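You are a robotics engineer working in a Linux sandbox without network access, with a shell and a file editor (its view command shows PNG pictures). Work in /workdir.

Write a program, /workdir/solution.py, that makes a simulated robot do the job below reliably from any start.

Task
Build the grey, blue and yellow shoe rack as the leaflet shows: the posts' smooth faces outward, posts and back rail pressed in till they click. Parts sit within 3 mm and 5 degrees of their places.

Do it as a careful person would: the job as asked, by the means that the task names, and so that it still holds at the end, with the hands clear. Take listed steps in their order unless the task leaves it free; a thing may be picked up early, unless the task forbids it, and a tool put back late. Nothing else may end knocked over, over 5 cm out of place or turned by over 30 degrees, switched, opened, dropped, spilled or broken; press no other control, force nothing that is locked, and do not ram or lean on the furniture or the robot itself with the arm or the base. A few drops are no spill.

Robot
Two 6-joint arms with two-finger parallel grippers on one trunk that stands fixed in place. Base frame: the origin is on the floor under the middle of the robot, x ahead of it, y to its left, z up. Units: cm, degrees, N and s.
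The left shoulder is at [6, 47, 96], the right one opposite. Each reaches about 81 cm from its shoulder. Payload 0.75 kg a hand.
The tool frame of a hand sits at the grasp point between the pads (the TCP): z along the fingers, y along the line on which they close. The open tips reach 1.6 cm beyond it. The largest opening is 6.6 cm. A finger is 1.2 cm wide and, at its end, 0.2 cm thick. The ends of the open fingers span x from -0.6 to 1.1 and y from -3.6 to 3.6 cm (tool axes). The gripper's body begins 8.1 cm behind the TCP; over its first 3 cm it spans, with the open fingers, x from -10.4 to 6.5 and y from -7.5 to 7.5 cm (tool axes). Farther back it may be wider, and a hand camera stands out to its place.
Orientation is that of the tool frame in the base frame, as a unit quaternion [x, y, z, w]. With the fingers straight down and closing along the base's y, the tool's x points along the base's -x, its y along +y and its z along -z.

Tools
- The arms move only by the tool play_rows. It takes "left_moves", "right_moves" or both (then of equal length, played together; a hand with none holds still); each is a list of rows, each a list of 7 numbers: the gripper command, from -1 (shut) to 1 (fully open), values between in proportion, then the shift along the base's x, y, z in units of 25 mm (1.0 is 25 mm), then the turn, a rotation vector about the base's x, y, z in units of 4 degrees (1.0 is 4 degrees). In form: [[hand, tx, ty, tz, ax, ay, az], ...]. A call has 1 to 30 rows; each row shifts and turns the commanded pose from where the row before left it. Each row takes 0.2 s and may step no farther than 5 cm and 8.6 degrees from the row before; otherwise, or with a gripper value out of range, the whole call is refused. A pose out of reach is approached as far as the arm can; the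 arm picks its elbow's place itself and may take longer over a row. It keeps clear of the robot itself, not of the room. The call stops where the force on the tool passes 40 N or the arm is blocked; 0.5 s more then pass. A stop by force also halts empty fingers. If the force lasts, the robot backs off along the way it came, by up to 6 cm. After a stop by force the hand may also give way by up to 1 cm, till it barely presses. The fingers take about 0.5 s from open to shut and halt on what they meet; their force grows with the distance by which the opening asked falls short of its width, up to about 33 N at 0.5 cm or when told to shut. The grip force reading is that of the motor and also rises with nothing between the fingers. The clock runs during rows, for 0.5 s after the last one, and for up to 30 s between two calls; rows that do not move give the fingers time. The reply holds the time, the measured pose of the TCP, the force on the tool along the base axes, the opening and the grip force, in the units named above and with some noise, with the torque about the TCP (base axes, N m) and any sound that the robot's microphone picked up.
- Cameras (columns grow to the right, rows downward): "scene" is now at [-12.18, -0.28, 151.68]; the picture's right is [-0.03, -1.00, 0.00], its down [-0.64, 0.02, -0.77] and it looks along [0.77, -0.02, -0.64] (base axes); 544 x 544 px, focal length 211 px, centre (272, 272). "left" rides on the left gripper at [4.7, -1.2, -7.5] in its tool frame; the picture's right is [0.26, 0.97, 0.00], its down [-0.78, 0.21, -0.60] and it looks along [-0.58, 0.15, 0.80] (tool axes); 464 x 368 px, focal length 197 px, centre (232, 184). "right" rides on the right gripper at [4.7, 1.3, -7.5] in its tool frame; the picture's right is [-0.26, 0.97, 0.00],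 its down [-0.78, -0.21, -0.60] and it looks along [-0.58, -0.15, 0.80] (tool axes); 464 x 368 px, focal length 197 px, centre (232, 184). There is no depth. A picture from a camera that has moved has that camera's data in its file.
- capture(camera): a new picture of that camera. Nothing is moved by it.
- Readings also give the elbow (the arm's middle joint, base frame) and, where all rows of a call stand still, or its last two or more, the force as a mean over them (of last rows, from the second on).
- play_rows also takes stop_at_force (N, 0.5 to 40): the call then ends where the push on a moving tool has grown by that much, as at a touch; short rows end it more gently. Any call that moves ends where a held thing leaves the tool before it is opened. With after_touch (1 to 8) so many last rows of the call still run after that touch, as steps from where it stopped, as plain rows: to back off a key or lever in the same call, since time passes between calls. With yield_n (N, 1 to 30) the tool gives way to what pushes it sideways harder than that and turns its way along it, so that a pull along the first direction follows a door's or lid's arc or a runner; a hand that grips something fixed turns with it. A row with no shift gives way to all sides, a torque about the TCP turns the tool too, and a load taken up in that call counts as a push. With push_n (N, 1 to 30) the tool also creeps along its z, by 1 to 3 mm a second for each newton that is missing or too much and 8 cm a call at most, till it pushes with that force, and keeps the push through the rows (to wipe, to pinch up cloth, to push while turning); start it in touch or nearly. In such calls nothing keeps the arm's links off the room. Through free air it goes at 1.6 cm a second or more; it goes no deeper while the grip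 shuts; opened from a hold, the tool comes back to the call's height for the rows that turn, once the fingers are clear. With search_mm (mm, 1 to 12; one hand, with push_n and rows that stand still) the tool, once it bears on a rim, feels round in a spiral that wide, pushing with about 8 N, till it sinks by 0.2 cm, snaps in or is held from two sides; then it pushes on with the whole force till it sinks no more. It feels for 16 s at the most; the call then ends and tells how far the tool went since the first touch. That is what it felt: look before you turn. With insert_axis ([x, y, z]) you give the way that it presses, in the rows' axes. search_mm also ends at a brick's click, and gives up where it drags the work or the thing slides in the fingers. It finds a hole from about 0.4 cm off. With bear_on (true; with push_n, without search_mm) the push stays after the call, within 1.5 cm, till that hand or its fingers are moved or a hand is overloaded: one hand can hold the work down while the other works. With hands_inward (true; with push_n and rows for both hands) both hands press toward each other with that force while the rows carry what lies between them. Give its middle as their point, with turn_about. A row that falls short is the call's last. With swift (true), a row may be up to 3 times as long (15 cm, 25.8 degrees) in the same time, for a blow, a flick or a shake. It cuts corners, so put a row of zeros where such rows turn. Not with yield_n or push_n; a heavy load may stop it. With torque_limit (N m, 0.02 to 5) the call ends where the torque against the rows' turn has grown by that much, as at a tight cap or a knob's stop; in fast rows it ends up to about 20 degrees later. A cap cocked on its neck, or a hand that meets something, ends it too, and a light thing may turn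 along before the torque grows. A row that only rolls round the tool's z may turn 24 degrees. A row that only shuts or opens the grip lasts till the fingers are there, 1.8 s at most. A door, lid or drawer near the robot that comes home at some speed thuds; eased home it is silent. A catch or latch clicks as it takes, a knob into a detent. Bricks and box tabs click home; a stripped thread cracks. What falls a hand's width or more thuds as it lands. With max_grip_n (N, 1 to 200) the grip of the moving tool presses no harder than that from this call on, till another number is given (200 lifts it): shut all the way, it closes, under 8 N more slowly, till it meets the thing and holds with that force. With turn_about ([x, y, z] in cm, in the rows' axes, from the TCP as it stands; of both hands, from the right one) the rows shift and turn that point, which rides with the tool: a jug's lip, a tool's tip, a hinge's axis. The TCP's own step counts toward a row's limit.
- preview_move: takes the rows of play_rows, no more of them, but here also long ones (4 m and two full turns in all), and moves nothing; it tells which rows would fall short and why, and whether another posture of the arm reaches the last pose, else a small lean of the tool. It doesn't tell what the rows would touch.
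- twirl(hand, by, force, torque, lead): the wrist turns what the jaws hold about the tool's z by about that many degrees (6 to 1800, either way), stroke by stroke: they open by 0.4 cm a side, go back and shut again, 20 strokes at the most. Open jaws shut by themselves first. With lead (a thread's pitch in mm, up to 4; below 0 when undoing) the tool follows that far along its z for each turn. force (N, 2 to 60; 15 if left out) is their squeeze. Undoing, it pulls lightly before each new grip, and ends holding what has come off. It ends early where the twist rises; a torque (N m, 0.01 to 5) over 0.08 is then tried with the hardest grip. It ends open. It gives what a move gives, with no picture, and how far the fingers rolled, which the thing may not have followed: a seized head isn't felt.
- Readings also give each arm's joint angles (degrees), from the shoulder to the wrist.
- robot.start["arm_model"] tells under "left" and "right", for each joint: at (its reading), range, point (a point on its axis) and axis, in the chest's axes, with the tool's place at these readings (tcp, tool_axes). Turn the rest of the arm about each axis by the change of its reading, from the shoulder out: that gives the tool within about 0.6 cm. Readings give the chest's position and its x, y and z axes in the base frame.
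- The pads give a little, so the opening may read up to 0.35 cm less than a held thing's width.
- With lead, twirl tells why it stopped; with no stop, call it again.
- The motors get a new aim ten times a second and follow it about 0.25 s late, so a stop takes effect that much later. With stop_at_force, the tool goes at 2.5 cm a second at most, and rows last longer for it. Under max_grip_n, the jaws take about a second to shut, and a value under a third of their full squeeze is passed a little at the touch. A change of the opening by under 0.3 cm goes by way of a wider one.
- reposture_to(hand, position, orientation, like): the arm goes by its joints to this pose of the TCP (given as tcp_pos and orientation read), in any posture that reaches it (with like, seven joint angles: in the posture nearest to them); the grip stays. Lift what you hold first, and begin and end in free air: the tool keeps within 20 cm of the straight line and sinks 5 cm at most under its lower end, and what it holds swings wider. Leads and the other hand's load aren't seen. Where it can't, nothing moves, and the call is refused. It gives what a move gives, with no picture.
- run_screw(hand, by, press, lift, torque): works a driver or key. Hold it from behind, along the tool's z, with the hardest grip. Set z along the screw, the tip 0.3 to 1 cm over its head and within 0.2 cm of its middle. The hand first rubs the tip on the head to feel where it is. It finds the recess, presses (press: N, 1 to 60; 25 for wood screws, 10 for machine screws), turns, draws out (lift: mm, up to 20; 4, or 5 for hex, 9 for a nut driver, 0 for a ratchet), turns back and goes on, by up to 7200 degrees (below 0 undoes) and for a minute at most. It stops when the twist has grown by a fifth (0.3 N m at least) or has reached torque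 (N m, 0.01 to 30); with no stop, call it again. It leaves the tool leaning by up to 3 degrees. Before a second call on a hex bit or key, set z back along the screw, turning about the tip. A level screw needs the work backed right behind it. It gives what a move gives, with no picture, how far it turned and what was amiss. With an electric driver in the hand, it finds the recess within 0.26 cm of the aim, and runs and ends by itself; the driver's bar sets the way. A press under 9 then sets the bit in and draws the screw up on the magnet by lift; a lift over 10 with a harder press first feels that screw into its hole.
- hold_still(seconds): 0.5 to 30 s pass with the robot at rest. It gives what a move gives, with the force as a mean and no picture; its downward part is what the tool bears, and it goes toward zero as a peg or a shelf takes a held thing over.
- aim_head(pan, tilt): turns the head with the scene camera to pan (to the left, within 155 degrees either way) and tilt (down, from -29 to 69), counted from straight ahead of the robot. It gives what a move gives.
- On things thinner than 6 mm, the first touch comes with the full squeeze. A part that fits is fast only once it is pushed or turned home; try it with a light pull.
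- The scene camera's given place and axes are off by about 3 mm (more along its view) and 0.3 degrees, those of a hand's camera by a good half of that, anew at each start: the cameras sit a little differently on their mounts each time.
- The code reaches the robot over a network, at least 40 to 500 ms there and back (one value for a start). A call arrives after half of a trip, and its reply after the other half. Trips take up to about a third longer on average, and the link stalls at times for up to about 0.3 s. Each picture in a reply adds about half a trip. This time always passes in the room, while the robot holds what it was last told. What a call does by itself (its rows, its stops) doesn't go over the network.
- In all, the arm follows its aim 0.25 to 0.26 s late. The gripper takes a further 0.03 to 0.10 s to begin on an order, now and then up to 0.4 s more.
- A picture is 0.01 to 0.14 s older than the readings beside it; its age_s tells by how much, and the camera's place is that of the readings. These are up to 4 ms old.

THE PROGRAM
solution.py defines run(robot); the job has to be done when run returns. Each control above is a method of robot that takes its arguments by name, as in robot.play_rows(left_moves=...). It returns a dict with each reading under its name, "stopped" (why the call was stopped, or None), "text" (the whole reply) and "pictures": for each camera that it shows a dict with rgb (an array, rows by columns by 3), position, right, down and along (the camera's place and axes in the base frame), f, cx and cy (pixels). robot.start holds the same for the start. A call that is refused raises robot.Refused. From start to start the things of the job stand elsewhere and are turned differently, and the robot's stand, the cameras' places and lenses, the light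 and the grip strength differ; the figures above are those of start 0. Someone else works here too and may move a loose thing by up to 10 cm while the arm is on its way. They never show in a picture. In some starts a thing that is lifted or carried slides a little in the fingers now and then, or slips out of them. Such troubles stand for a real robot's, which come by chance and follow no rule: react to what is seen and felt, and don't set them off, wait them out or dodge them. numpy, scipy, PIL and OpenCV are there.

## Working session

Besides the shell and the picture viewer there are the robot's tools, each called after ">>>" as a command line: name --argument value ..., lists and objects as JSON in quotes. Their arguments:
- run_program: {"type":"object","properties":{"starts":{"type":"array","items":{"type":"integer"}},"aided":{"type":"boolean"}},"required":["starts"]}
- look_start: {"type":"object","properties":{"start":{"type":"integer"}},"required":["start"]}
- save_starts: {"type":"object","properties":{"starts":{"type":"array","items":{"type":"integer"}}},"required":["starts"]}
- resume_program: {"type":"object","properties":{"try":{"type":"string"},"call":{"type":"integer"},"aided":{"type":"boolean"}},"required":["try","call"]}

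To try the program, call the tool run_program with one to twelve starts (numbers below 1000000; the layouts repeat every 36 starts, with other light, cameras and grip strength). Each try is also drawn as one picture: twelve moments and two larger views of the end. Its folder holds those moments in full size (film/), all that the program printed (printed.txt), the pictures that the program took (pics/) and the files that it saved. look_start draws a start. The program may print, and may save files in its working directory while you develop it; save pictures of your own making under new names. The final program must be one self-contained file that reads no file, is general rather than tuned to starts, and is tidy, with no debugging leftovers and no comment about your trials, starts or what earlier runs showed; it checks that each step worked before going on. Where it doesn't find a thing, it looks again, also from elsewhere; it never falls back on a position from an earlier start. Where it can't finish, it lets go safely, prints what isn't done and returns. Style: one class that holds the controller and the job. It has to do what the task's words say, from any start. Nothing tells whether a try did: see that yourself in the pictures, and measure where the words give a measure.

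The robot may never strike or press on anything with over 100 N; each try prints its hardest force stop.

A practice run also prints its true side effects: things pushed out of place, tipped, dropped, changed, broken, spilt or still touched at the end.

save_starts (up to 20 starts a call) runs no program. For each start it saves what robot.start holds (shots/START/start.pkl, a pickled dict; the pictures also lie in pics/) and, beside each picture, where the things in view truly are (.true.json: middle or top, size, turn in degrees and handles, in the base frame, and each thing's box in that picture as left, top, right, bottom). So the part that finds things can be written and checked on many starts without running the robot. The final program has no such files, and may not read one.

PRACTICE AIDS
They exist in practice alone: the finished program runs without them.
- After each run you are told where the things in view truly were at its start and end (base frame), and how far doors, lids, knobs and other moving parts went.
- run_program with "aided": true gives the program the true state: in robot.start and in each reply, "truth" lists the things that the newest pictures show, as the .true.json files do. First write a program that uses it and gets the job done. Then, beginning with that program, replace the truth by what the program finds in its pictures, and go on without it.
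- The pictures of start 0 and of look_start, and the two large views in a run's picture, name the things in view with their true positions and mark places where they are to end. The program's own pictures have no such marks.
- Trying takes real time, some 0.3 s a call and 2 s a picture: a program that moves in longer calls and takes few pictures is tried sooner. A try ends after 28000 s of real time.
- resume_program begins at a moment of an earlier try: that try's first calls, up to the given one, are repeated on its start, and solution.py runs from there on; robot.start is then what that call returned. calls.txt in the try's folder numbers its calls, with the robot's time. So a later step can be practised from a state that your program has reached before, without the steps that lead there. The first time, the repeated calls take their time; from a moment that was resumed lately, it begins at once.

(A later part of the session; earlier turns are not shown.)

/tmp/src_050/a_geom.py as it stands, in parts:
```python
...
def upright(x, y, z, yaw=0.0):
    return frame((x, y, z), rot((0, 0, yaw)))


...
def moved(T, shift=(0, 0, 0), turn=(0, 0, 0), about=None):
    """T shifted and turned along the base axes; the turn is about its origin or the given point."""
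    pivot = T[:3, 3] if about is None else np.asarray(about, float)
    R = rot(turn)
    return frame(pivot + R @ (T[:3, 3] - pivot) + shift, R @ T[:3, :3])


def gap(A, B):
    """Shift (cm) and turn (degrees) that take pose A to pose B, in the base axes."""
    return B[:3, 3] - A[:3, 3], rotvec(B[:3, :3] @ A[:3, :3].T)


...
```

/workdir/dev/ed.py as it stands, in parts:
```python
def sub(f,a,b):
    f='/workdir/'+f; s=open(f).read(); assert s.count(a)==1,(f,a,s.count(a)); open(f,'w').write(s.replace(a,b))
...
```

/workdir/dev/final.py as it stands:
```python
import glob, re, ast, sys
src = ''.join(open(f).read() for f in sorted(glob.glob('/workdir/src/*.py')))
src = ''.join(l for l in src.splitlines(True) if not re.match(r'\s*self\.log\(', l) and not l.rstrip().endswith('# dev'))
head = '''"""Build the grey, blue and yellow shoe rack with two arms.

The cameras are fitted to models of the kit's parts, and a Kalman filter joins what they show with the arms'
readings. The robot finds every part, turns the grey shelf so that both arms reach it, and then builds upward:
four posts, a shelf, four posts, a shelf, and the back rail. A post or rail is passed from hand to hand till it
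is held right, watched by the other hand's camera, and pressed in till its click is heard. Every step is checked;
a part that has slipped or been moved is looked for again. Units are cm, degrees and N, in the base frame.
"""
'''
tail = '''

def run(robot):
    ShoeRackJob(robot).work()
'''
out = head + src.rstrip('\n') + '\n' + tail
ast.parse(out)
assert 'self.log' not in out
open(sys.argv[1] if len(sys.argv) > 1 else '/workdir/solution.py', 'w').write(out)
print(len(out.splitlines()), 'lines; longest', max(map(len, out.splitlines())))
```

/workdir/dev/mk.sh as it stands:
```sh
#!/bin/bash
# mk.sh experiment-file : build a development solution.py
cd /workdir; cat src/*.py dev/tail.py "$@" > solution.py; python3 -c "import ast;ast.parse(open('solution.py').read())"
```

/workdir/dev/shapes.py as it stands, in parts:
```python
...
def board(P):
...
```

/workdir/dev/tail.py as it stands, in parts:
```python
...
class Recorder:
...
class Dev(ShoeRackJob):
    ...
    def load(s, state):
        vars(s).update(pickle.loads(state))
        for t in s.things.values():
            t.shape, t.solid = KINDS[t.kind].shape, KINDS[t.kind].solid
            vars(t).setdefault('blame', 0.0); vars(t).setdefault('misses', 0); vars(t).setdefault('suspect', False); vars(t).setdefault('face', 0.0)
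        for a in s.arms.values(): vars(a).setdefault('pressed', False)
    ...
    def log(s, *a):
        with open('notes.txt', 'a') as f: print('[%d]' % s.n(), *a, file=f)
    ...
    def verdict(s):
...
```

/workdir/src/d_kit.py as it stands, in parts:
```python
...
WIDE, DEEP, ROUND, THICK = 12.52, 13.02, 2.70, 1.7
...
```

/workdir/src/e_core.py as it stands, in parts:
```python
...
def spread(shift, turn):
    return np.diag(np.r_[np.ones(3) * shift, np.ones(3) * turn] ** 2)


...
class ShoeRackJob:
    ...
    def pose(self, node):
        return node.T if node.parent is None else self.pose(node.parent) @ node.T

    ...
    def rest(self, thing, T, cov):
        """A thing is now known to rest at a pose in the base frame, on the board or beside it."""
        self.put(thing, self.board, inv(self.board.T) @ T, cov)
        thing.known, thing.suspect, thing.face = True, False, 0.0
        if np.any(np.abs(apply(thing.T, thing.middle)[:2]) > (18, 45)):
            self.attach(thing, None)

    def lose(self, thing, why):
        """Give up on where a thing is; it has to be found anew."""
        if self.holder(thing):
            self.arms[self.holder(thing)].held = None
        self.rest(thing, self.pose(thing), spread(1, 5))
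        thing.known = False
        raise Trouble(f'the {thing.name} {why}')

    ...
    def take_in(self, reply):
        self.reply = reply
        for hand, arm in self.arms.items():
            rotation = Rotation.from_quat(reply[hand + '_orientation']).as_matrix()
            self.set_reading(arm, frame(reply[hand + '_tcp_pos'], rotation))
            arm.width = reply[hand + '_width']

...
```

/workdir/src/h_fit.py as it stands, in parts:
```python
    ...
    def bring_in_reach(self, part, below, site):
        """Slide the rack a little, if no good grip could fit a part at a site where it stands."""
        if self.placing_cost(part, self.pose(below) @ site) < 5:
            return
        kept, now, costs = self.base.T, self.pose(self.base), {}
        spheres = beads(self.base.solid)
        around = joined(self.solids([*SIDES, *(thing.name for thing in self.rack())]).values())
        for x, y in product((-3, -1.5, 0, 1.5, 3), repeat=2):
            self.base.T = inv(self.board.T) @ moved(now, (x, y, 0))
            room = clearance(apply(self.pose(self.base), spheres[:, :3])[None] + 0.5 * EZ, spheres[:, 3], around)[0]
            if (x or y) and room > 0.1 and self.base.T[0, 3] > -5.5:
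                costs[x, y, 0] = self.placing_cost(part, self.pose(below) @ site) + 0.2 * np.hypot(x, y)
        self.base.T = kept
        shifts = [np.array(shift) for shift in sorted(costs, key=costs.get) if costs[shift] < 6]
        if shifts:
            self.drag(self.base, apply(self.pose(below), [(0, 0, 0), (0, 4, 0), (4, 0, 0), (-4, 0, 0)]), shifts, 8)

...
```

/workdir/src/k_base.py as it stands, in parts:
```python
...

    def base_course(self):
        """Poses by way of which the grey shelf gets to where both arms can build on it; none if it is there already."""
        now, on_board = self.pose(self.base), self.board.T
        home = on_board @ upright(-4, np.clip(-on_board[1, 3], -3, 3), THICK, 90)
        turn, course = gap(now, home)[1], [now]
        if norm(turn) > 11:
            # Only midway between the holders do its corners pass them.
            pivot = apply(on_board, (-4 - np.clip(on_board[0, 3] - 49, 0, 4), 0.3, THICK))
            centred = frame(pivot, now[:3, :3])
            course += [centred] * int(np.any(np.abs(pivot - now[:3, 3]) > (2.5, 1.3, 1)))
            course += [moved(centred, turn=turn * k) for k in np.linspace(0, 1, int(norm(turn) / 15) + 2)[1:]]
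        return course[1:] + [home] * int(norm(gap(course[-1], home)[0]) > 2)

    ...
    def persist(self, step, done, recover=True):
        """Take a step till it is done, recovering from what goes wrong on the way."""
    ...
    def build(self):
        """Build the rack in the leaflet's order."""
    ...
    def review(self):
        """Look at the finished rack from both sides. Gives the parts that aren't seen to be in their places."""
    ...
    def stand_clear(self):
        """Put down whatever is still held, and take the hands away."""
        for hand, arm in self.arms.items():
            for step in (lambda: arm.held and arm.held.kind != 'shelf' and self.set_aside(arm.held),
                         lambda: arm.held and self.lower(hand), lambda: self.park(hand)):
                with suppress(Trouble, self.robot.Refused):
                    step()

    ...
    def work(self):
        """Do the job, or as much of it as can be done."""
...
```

View /tmp/m.png

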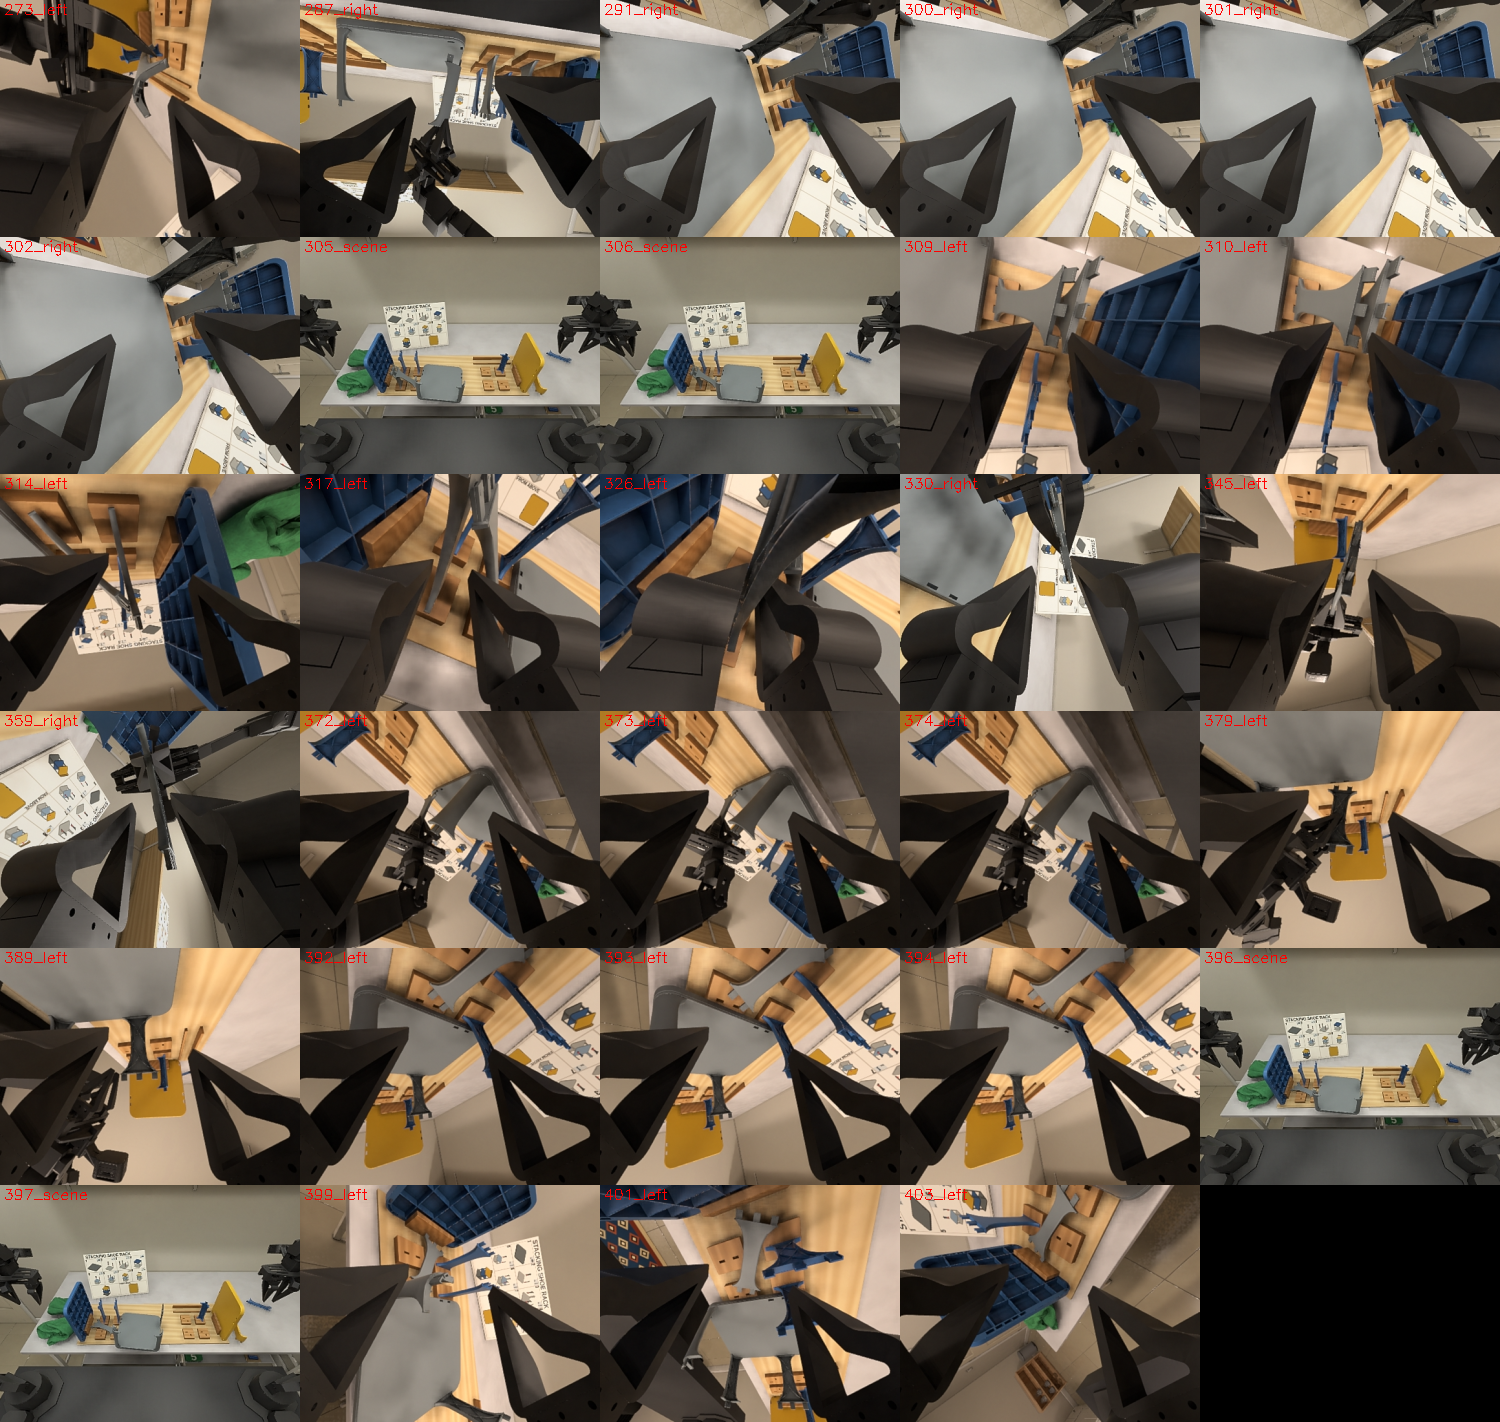

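```bash
cd /workdir; cat > dev/x18.py <<'E'
class Exp(Dev):
    def go(s):
        s.robot.cap = 345
        s.work(); s.verdict()
E
dev/mk.sh dev/x18.py
```

```text
(no output)
```

>>> run_program --starts '[1116]' --aided true

```text
start 1116: the program ran to its end; ended at 878 s after 345 calls; force stops 0; side effects: none; picture: runs/054_start1116/film.png
truly, at the start (base frame, cm): grey rack shelf middle [47.4, 1.5, 75.7], turned -99.0 degrees; grey corner post middle [44.3, -15.7, 76.8], turned -80.0 degrees; grey corner post middle [41.3, -31.1, 83.1], turned -90.0 degrees; grey side post middle [42.4, 19.7, 83.1], turned -90.0 degrees; grey side post middle [42.3, 28.7, 83.1], turned -90.0 degrees; blue rack shelf middle [48.8, 38.9, 88.0], turned 0.0 degrees; blue corner post middle [63.0, -13.8, 75.5], turned 119.0 degrees; blue corner post middle [52.3, -31.1, 83.1], turned -90.0 degrees; blue side post middle [53.4, 19.7, 83.1], turned -90.0 degrees; blue side post middle [53.3, 28.7, 83.1], turned -90.0 degrees; yellow rack shelf middle [48.9, -42.1, 88.0], turned 0.0 degrees; yellow back rail middle [49.0, -53.1, 77.0], turned -6.0 degrees; rack parts board middle [52.9, -1.6, 76.9], turned -90.0 degrees; green football shirt middle [44.6, 54.7, 77.0], its own corners (two of the hem, then the upper outer ends) [[41.1, 55.8, 74.1], [42.1, 61.6, 74.2], [40.2, 57.9, 76.3], [48.1, 54.7, 74.1]], the middle of its top edge [47.9, 61.1, 74.2], 21% lying open
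truly, at the end (base frame, cm): grey rack shelf middle [49.7, 0.9, 75.7], turned 96.0 degrees; grey corner post middle [38.0, 10.0, 83.1], turned 95.0 degrees; grey corner post middle [40.0, -10.4, 83.1], turned -173.0 degrees; grey side post middle [53.9, 13.5, 83.1], turned 96.0 degrees; grey side post middle [56.3, -10.6, 83.1], turned -85.0 degrees; blue rack shelf middle [48.8, 38.9, 88.0], turned 0.0 degrees; blue corner post middle [60.7, -68.6, 74.2], turned 153.0 degrees; blue corner post middle [52.4, -31.0, 83.1], turned -90.0 degrees; blue side post middle [53.4, 19.8, 83.1], turned -90.0 degrees; blue side post middle [53.4, 28.8, 83.1], turned -90.0 degrees; yellow rack shelf middle [49.0, -42.1, 88.0], turned 0.0 degrees; yellow back rail middle [49.0, -53.1, 77.0], turned -6.0 degrees; rack parts board middle [52.9, -1.6, 76.9], turned -90.0 degrees; shoe rack leaflet middle [88.3, 23.6, 87.3], turned -80.0 degrees
Trying again, since the right hand has missed the grey corner post 1.
Trying again, since the right hand has missed the blue corner post 1.
KeyError: 'too many calls'
cpu 61 s, 345 calls, time 878
```

```bash
cd /workdir; cp dev/keep_final_053.py solution.py; grep -E "TROUBLE|SHORT|MARK|landed|stroke|upright|TRUTH" runs/054_*/notes.txt | cut -c1-170 | tail -40; diff <(cut -d' ' -f1,4 runs/054_start1116/calls.txt) <(cut -d' ' -f1,4 runs/053_start1116/calls.txt) | head -5
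```

```text
[62] TRUTH grey corner post 1 known right off [ 0.7 -1.  -0.1] tilt 78
[78] SHORT right 14 {} right hand : row 6 (row 6: joint 4 at its end (1 is at the shoulder); short by 0.3 cm and 4.0 degrees)
[79] SHORT right 9 {} right hand : row 1 (row 1: joint 4 at its end (1 is at the shoulder); short by 1.2 cm and 6.0 degrees)
[80] SHORT right 9 {'stop_at_force': 15} right hand : row 1 (row 1: joint 4 at its end (1 is at the shoulder); short by 0.8 cm and 6.0 degrees)
[81] SHORT right 9 {'stop_at_force': 15} right hand : row 1 (row 1: joint 4 at its end (1 is at the shoulder); short by 0.8 cm and 6.0 degrees)
[82] TROUBLE the right hand has missed the grey corner post 1
[82] MARK recover
[85] MARK base
[85] MARK aside grey corner post 1
[101] MARK aside blue corner post 1
[108] TROUBLE the right hand has missed the blue corner post 1
[108] MARK recover
[110] MARK base
[110] MARK aside blue corner post 1
[164] TRUTH grey shelf known None off [ 4.1  1.5 -0.1] tilt 0
[165] TRUTH grey shelf known None off [ 0.5  0.4 -0.1] tilt 0
[200] MARK mount grey corner post 1
[210] MARK press grey corner post 2
[221] landed 0 [ 0.04 -0.03  0.  ]
[222]   stroke [-0.35 -0.06 -0.06]
[223]   stroke [-0.7  -0.1  -0.11]
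[224]   stroke [-0.83 -0.11 -0.14]
[226]   upright [-1.13 -0.01  0.06]
[232] landed 1 [-0.11 -0.01 -0.  ]
[233]   stroke [-0.19  0.13 -0.93]
[237] MARK mount grey corner post 1
[259] MARK press grey corner post 1
[270] landed 0 [0.02 0.01 0.  ]
[271]   stroke [-0.21  0.01 -0.57]
[275] MARK mount grey side post 1
[285] MARK press grey side post 1
[296] landed 0 [-0.05 -0.15 -0.  ]
[297]   stroke [ 0.06 -0.42 -0.06]
[298]   stroke [-0.17 -0.34 -0.13]
[299]   stroke [-0.28  0.43 -0.53]
[303] MARK mount grey side post 1
[328] MARK press grey side post 2
[339] landed 0 [-0.03  0.04 -0.  ]
[340]   stroke [-0.06  0.37 -0.67]
[344] MARK lay blue shelf
30,37c30,37
< 30 play_rows
< 31 capture
< 32 play_rows
< 33 capture
```

```bash
cd /workdir; paste <(grep capture runs/053_start1116/calls.txt) <(ls runs/053_start1116/pics/*.png | xargs -n1 basename | grep -v "^000") | sed -n 58,72p; sed -n 246,268p runs/053_start1116/calls.txt | tr '\n' ';'; python3 - <<'E'
import cv2,numpy as np
r='/workdir/runs/053_start1116/pics/'
ims=[cv2.resize(cv2.imread(r+n+'.png'),None,fx=1.6,fy=1.6,interpolation=cv2.INTER_CUBIC) for n in ('287_right','291_right','300_right')]
s=cv2.imread(r+'305_scene.png')[190:340,150:340]; ims.append(cv2.resize(s,(ims[0].shape[1],ims[0].shape[0]),interpolation=cv2.INTER_CUBIC))
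cv2.imwrite('/tmp/m.png',np.vstack([np.hstack(ims[:2]),np.hstack(ims[2:])]))
E
```

```text
264 658.9 s capture	305_scene.png
265 660.8 s capture	306_scene.png
268 667.8 s capture	309_left.png
269 668.4 s capture	310_left.png
273 678.8 s capture	314_left.png
276 687.8 s capture	317_left.png
284 700.3 s capture	326_left.png
288 714.2 s capture	330_right.png
302 748.5 s capture	345_left.png
315 778.3 s capture	359_right.png
328 812.4 s capture	372_left.png
329 813.1 s capture	373_left.png
330 813.7 s capture	374_left.png
334 828.1 s capture	379_left.png
344 849.1 s capture	389_left.png
246 619.4 s play_rows;247 619.6 s capture;248 621.3 s play_rows;249 628.8 s play_rows;250 630.6 s play_rows;251 630.8 s capture;252 632.8 s play_rows;253 634.2 s play_rows;254 636.0 s play_rows;255 638.4 s play_rows;256 642.9 s play_rows;257 645.6 s play_rows;258 647.4 s play_rows;259 647.6 s capture;260 648.3 s capture;261 649.0 s capture;262 654.4 s play_rows;263 658.6 s play_rows;264 658.9 s capture;265 660.8 s capture;266 664.1 s play_rows;267 667.5 s play_rows;268 667.8 s capture;
```

View /tmp/m.png

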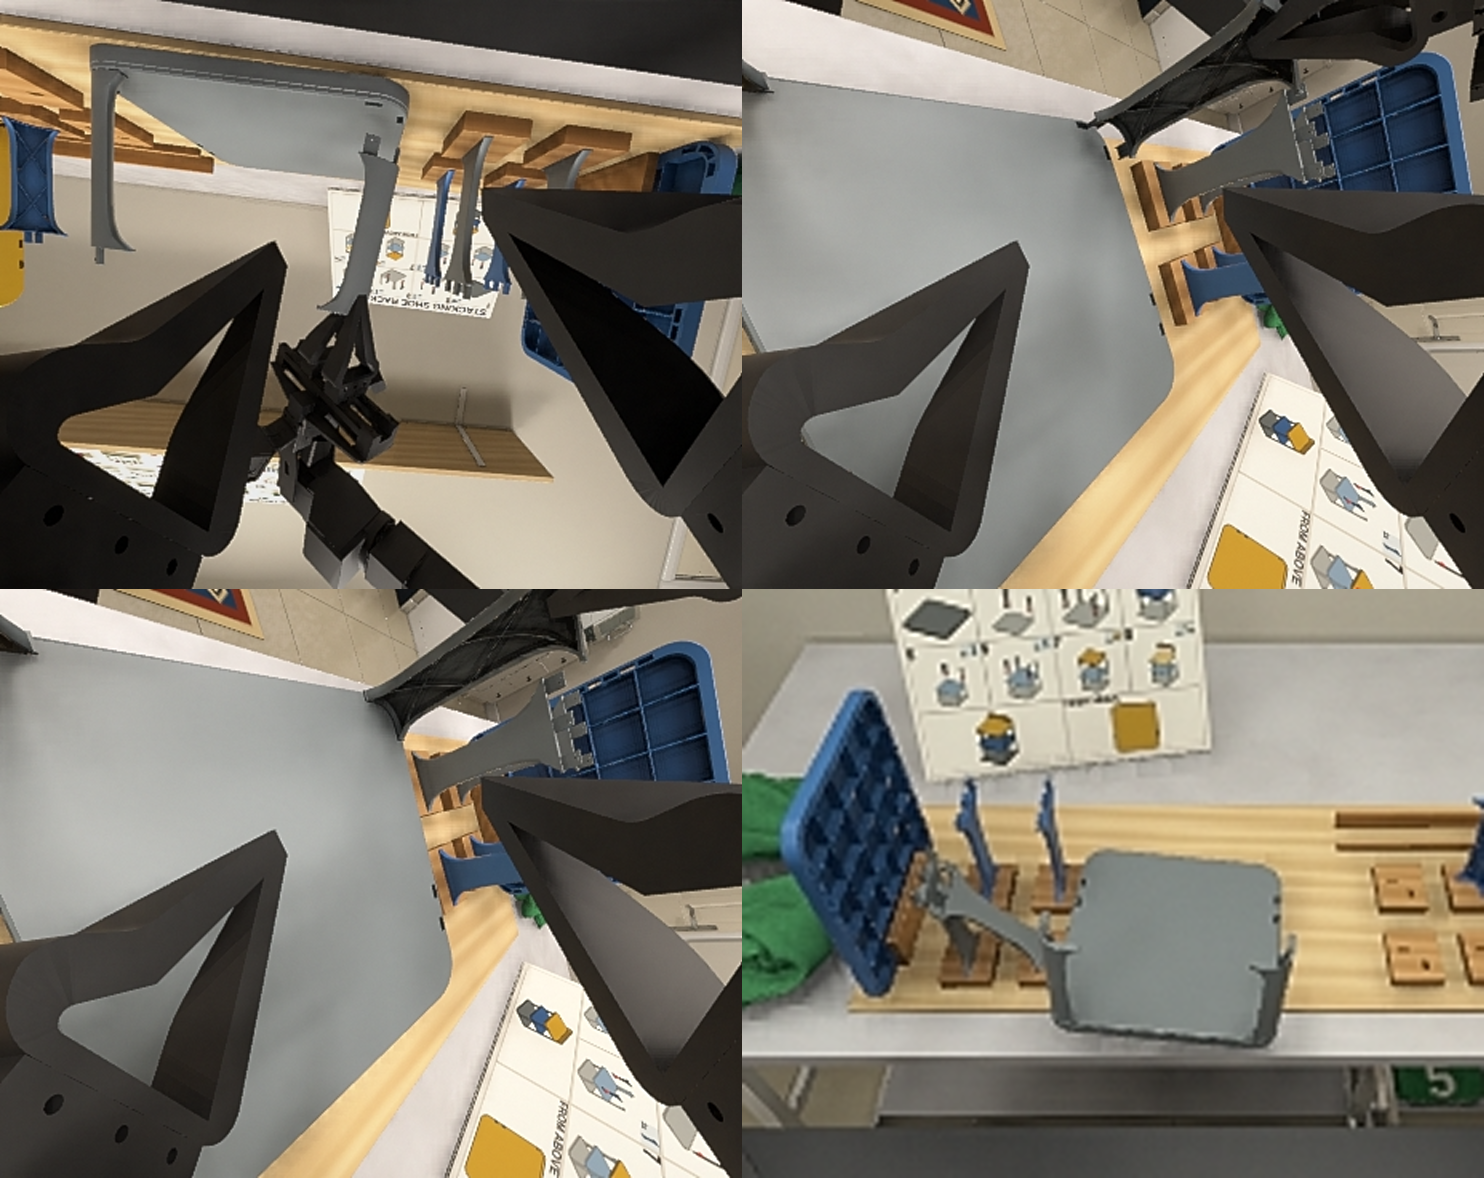

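```bash
cd /workdir; cp -r src /tmp/src_053; cat > /tmp/e.py <<'E'
exec(open('/workdir/dev/ed.py').read())
sub('src/k_base.py','''    def base_course(self):
        """Poses by way of which the grey shelf gets to where both arms can build on it; none if it is there already."""
        now, on_board = self.pose(self.base), self.board.T
        home = on_board @ upright(-4, np.clip(-on_board[1, 3], -3, 3), THICK, 90)
''','''    def base_home(self):
        """The pose of the grey shelf in which both arms can build on it."""
        return self.board.T @ upright(-4, np.clip(-self.board.T[1, 3], -3, 3), THICK, 90)

    def base_course(self):
        """Poses by way of which the grey shelf gets home; none if it is there already."""
        now, home, on_board = self.pose(self.base), self.base_home(), self.board.T
''')
sub('src/h_fit.py','''        """Slide the rack a little, if no good grip''','''        """Slide the rack a little, or back home, if no good grip''')
sub('src/h_fit.py','''        for x, y in product((-3, -1.5, 0, 1.5, 3), repeat=2):
''','''        for x, y in [*product((-3, -1.5, 0, 1.5, 3), repeat=2), gap(now, self.base_home())[0][:2]]:
''')
sub('src/h_fit.py','''@ site) + 0.2 * np.hypot(x, y)''','''@ site) + 0.2 * min(np.hypot(x, y), 4.5)''')
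E
python3 /tmp/e.py; awk 'length>120 && !/self\.log/' src/*.py; cat > dev/x19.py <<'E'
class Exp(Dev):
    def __init__(s, robot):
        s.seen = []; s.t0 = time.process_time(); s.view_items = None; s.states = {}; s.n0 = 263
        s.robot, s.rng = Recorder(robot), np.random.default_rng(1)
        s.load(pickle.load(open('/workdir/runs/054_start1116/log.pkl', 'rb'))['states'][275]); s.take_in(robot.start)
    def go(s):
        for a in s.arms.values(): a.grip = a.width / 3.3 - 1
        p = s.things['blue corner post 1']; s.rest(p, moved(s.pose(p), (7, -8, 0)), spread(1, 5)); p.known = False
        try: s.lose(s.base, 'moved')
        except Trouble: pass
        s.persist(s.recover, lambda: all(t.known for t in s.things.values()))
        s.build(); s.log('review', s.review()); s.stand_clear(); s.verdict()
E
python3 dev/plan.py "
j=state('054_start1116',275); j.log=lambda *a: print(*a)
j.base.T=inv(j.board.T)@upright(43.9,6.5,j.pose(j.base)[2,3],86)
p=j.things['grey side post 1']
print([j.placing_cost(p,j.pose(j.base)@side_site(s)) for s in (1,-1)])
j.drag=lambda *a: print('drag',a[2])
for s in (1,-1): j.bring_in_reach(p,j.base,side_site(s))
"; dev/mk.sh dev/x19.py
```

```text
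[np.float64(1.2474678834279378), np.float64(0.75)]
1.4 s
```

>>> resume_program --try "053_start1116" --call 263 --aided true

```text
start 1116: the program ran to its end; ended at 2074 s after 553 calls; force stops 0; side effects: none; picture: runs/055_start1116/film.png
truly, at the start (base frame, cm): grey rack shelf middle [47.4, 1.5, 75.7], turned -99.0 degrees; grey corner post middle [44.3, -15.7, 76.8], turned -80.0 degrees; grey corner post middle [41.3, -31.1, 83.1], turned -90.0 degrees; grey side post middle [42.4, 19.7, 83.1], turned -90.0 degrees; grey side post middle [42.3, 28.7, 83.1], turned -90.0 degrees; blue rack shelf middle [48.8, 38.9, 88.0], turned 0.0 degrees; blue corner post middle [63.0, -13.8, 75.5], turned 119.0 degrees; blue corner post middle [52.3, -31.1, 83.1], turned -90.0 degrees; blue side post middle [53.4, 19.7, 83.1], turned -90.0 degrees; blue side post middle [53.3, 28.7, 83.1], turned -90.0 degrees; yellow rack shelf middle [48.9, -42.1, 88.0], turned 0.0 degrees; yellow back rail middle [49.0, -53.1, 77.0], turned -6.0 degrees; rack parts board middle [52.9, -1.6, 76.9], turned -90.0 degrees; green football shirt middle [44.6, 54.7, 77.0], its own corners (two of the hem, then the upper outer ends) [[41.1, 55.8, 74.1], [42.1, 61.6, 74.2], [40.2, 57.9, 76.3], [48.1, 54.7, 74.1]], the middle of its top edge [47.9, 61.1, 74.2], 21% lying open
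truly, at the end (base frame, cm): grey rack shelf middle [53.8, 0.9, 75.7], turned 86.0 degrees; grey corner post middle [43.7, 11.9, 83.1], turned 86.0 degrees; grey corner post middle [42.3, -8.7, 83.1], turned 177.0 degrees; grey side post middle [59.9, 12.6, 83.1], turned 87.0 degrees; blue rack shelf middle [53.8, 0.9, 90.5], turned 86.0 degrees; blue corner post middle [42.4, -8.7, 97.9], turned 175.0 degrees; blue corner post middle [43.8, 11.9, 97.9], turned 89.0 degrees; blue side post middle [58.4, -11.5, 97.9], turned -95.0 degrees; blue side post middle [60.0, 12.7, 97.9], turned 87.0 degrees; yellow rack shelf middle [53.9, 0.9, 105.3], turned 86.0 degrees; yellow back rail middle [42.7, 1.7, 107.7], turned 86.0 degrees
Trying again, since the grey side post 1 has been moved.
Trying again, since the grey shelf has been moved.
Trying again, since the grey shelf has been moved.
cpu 77 s, 816 calls, time 2074
```

```bash
cd /workdir; cp dev/keep_final_053.py solution.py; grep -E "TROUBLE|SHORT|MARK|drag|TRUTH|VERDICT|base|Error" runs/055_*/notes.txt | cut -c1-170 | tail -50
```

```text
[278] TRUTH grey side post 2 known None off [-0.5  0.3 -0. ] tilt 8
[278] TROUBLE the grey side post 1 has been moved
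[278] MARK recover
[304] MARK mount grey side post 1
[326] TRUTH grey shelf known None off [-1.2  0.7  0.8] tilt 4
[334] MARK press grey side post 1
[343] TROUBLE the grey shelf has been moved
[343] MARK recover
[347] base 0.70
[347] MARK mount grey side post 1
[347] MARK press grey side post 1
[380] MARK mount grey side post 1
[421] MARK press grey side post 2
[429] TROUBLE the grey shelf has been moved
[429] MARK recover
[433] base 0.61
[433] MARK mount grey side post 1
[433] drag right grey shelf [ 6.05 -7.57  0.  ] [ 0.4   0.21 -0.89]
[437] TRUTH grey corner post 1 known None off [-3.4 -2.3  1.8] tilt 5
[437] TRUTH grey corner post 2 known None off [-0.1 -2.8  0.2] tilt 5
[443] TRUTH grey shelf known None off [ 0.2  0.1 -0.1] tilt 0
[443] TRUTH grey corner post 1 known None off [ 0.2 -0.1 -0. ] tilt 0
[443] TRUTH grey corner post 2 known None off [ 0.3 -0.  -0. ] tilt 0
[443] dragged [ 5.12 -6.8   0.01] [ 0.01 -0.01  6.99]
[443] MARK press grey side post 2
[473] MARK lay blue shelf
[515] MARK mount blue corner post 1
[542] MARK press blue corner post 2
[548] TRUTH grey shelf known None off [ 4.2 -0.3 -0. ] tilt 0
[548] TRUTH grey corner post 1 known None off [ 4.3 -0.3  0. ] tilt 0
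[548] TRUTH grey corner post 2 known None off [ 4.2 -0.3  0. ] tilt 0
[548] TRUTH grey side post 1 known None off [ 4.  -0.5  0. ] tilt 0
[548] TRUTH grey side post 2 known None off [ 4.2 -0.4  0. ] tilt 0
[548] TRUTH blue shelf known None off [ 4.3 -0.3 -0.1] tilt 0
[549] TRUTH grey shelf known None off [-0.2  0.1 -0. ] tilt 0
[549] TRUTH grey corner post 1 known None off [-0.3 -0.   0. ] tilt 0
[549] TRUTH grey corner post 2 known None off [-0.1 -0.   0. ] tilt 0
[549] TRUTH grey side post 1 known None off [-0.2  0.1  0. ] tilt 0
[549] TRUTH grey side post 2 known None off [-0.4  0.1  0. ] tilt 0
[549] TRUTH blue shelf known None off [-0.1  0.1 -0.1] tilt 0
[561] MARK mount blue corner post 1
[587] MARK press blue corner post 1
[603] MARK mount blue side post 1
[643] MARK press blue side post 2
[661] MARK mount blue side post 1
[708] MARK press blue side post 1
[728] MARK lay yellow shelf
[772] MARK mount yellow rail
[785] MARK press yellow rail
[816] VERDICT 11 [0.25 0.   3.  ] OK
```

```bash
cd /workdir; python3 dev/final.py; cp solution.py dev/keep_final_056.py; diff dev/keep_final_053.py solution.py; python3 -c "
import runpy; m=runpy.run_path('solution.py'); print(m['run'], m['ShoeRackJob'].base_home)"
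```

```text
2631 lines; longest 120
1879c1879
<         """Slide the rack a little, if no good grip could fit a part at a site where it stands."""
---
>         """Slide the rack a little, or back home, if no good grip could fit a part at a site where it stands."""
1885c1885
<         for x, y in product((-3, -1.5, 0, 1.5, 3), repeat=2):
---
>         for x, y in [*product((-3, -1.5, 0, 1.5, 3), repeat=2), gap(now, self.base_home())[0][:2]]:
1889c1889
<                 costs[x, y, 0] = self.placing_cost(part, self.pose(below) @ site) + 0.2 * np.hypot(x, y)
---
>                 costs[x, y, 0] = self.placing_cost(part, self.pose(below) @ site) + 0.2 * min(np.hypot(x, y), 4.5)
2301a2302,2305
>     def base_home(self):
>         """The pose of the grey shelf in which both arms can build on it."""
>         return self.board.T @ upright(-4, np.clip(-self.board.T[1, 3], -3, 3), THICK, 90)
> 
2303,2305c2307,2308
<         """Poses by way of which the grey shelf gets to where both arms can build on it; none if it is there already."""
<         now, on_board = self.pose(self.base), self.board.T
<         home = on_board @ upright(-4, np.clip(-on_board[1, 3], -3, 3), THICK, 90)
---
>         """Poses by way of which the grey shelf gets home; none if it is there already."""
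>         now, home, on_board = self.pose(self.base), self.base_home(), self.board.T
<function run at 0x7fbb41fa1800> <function ShoeRackJob.base_home at 0x7fbb42005580>
```

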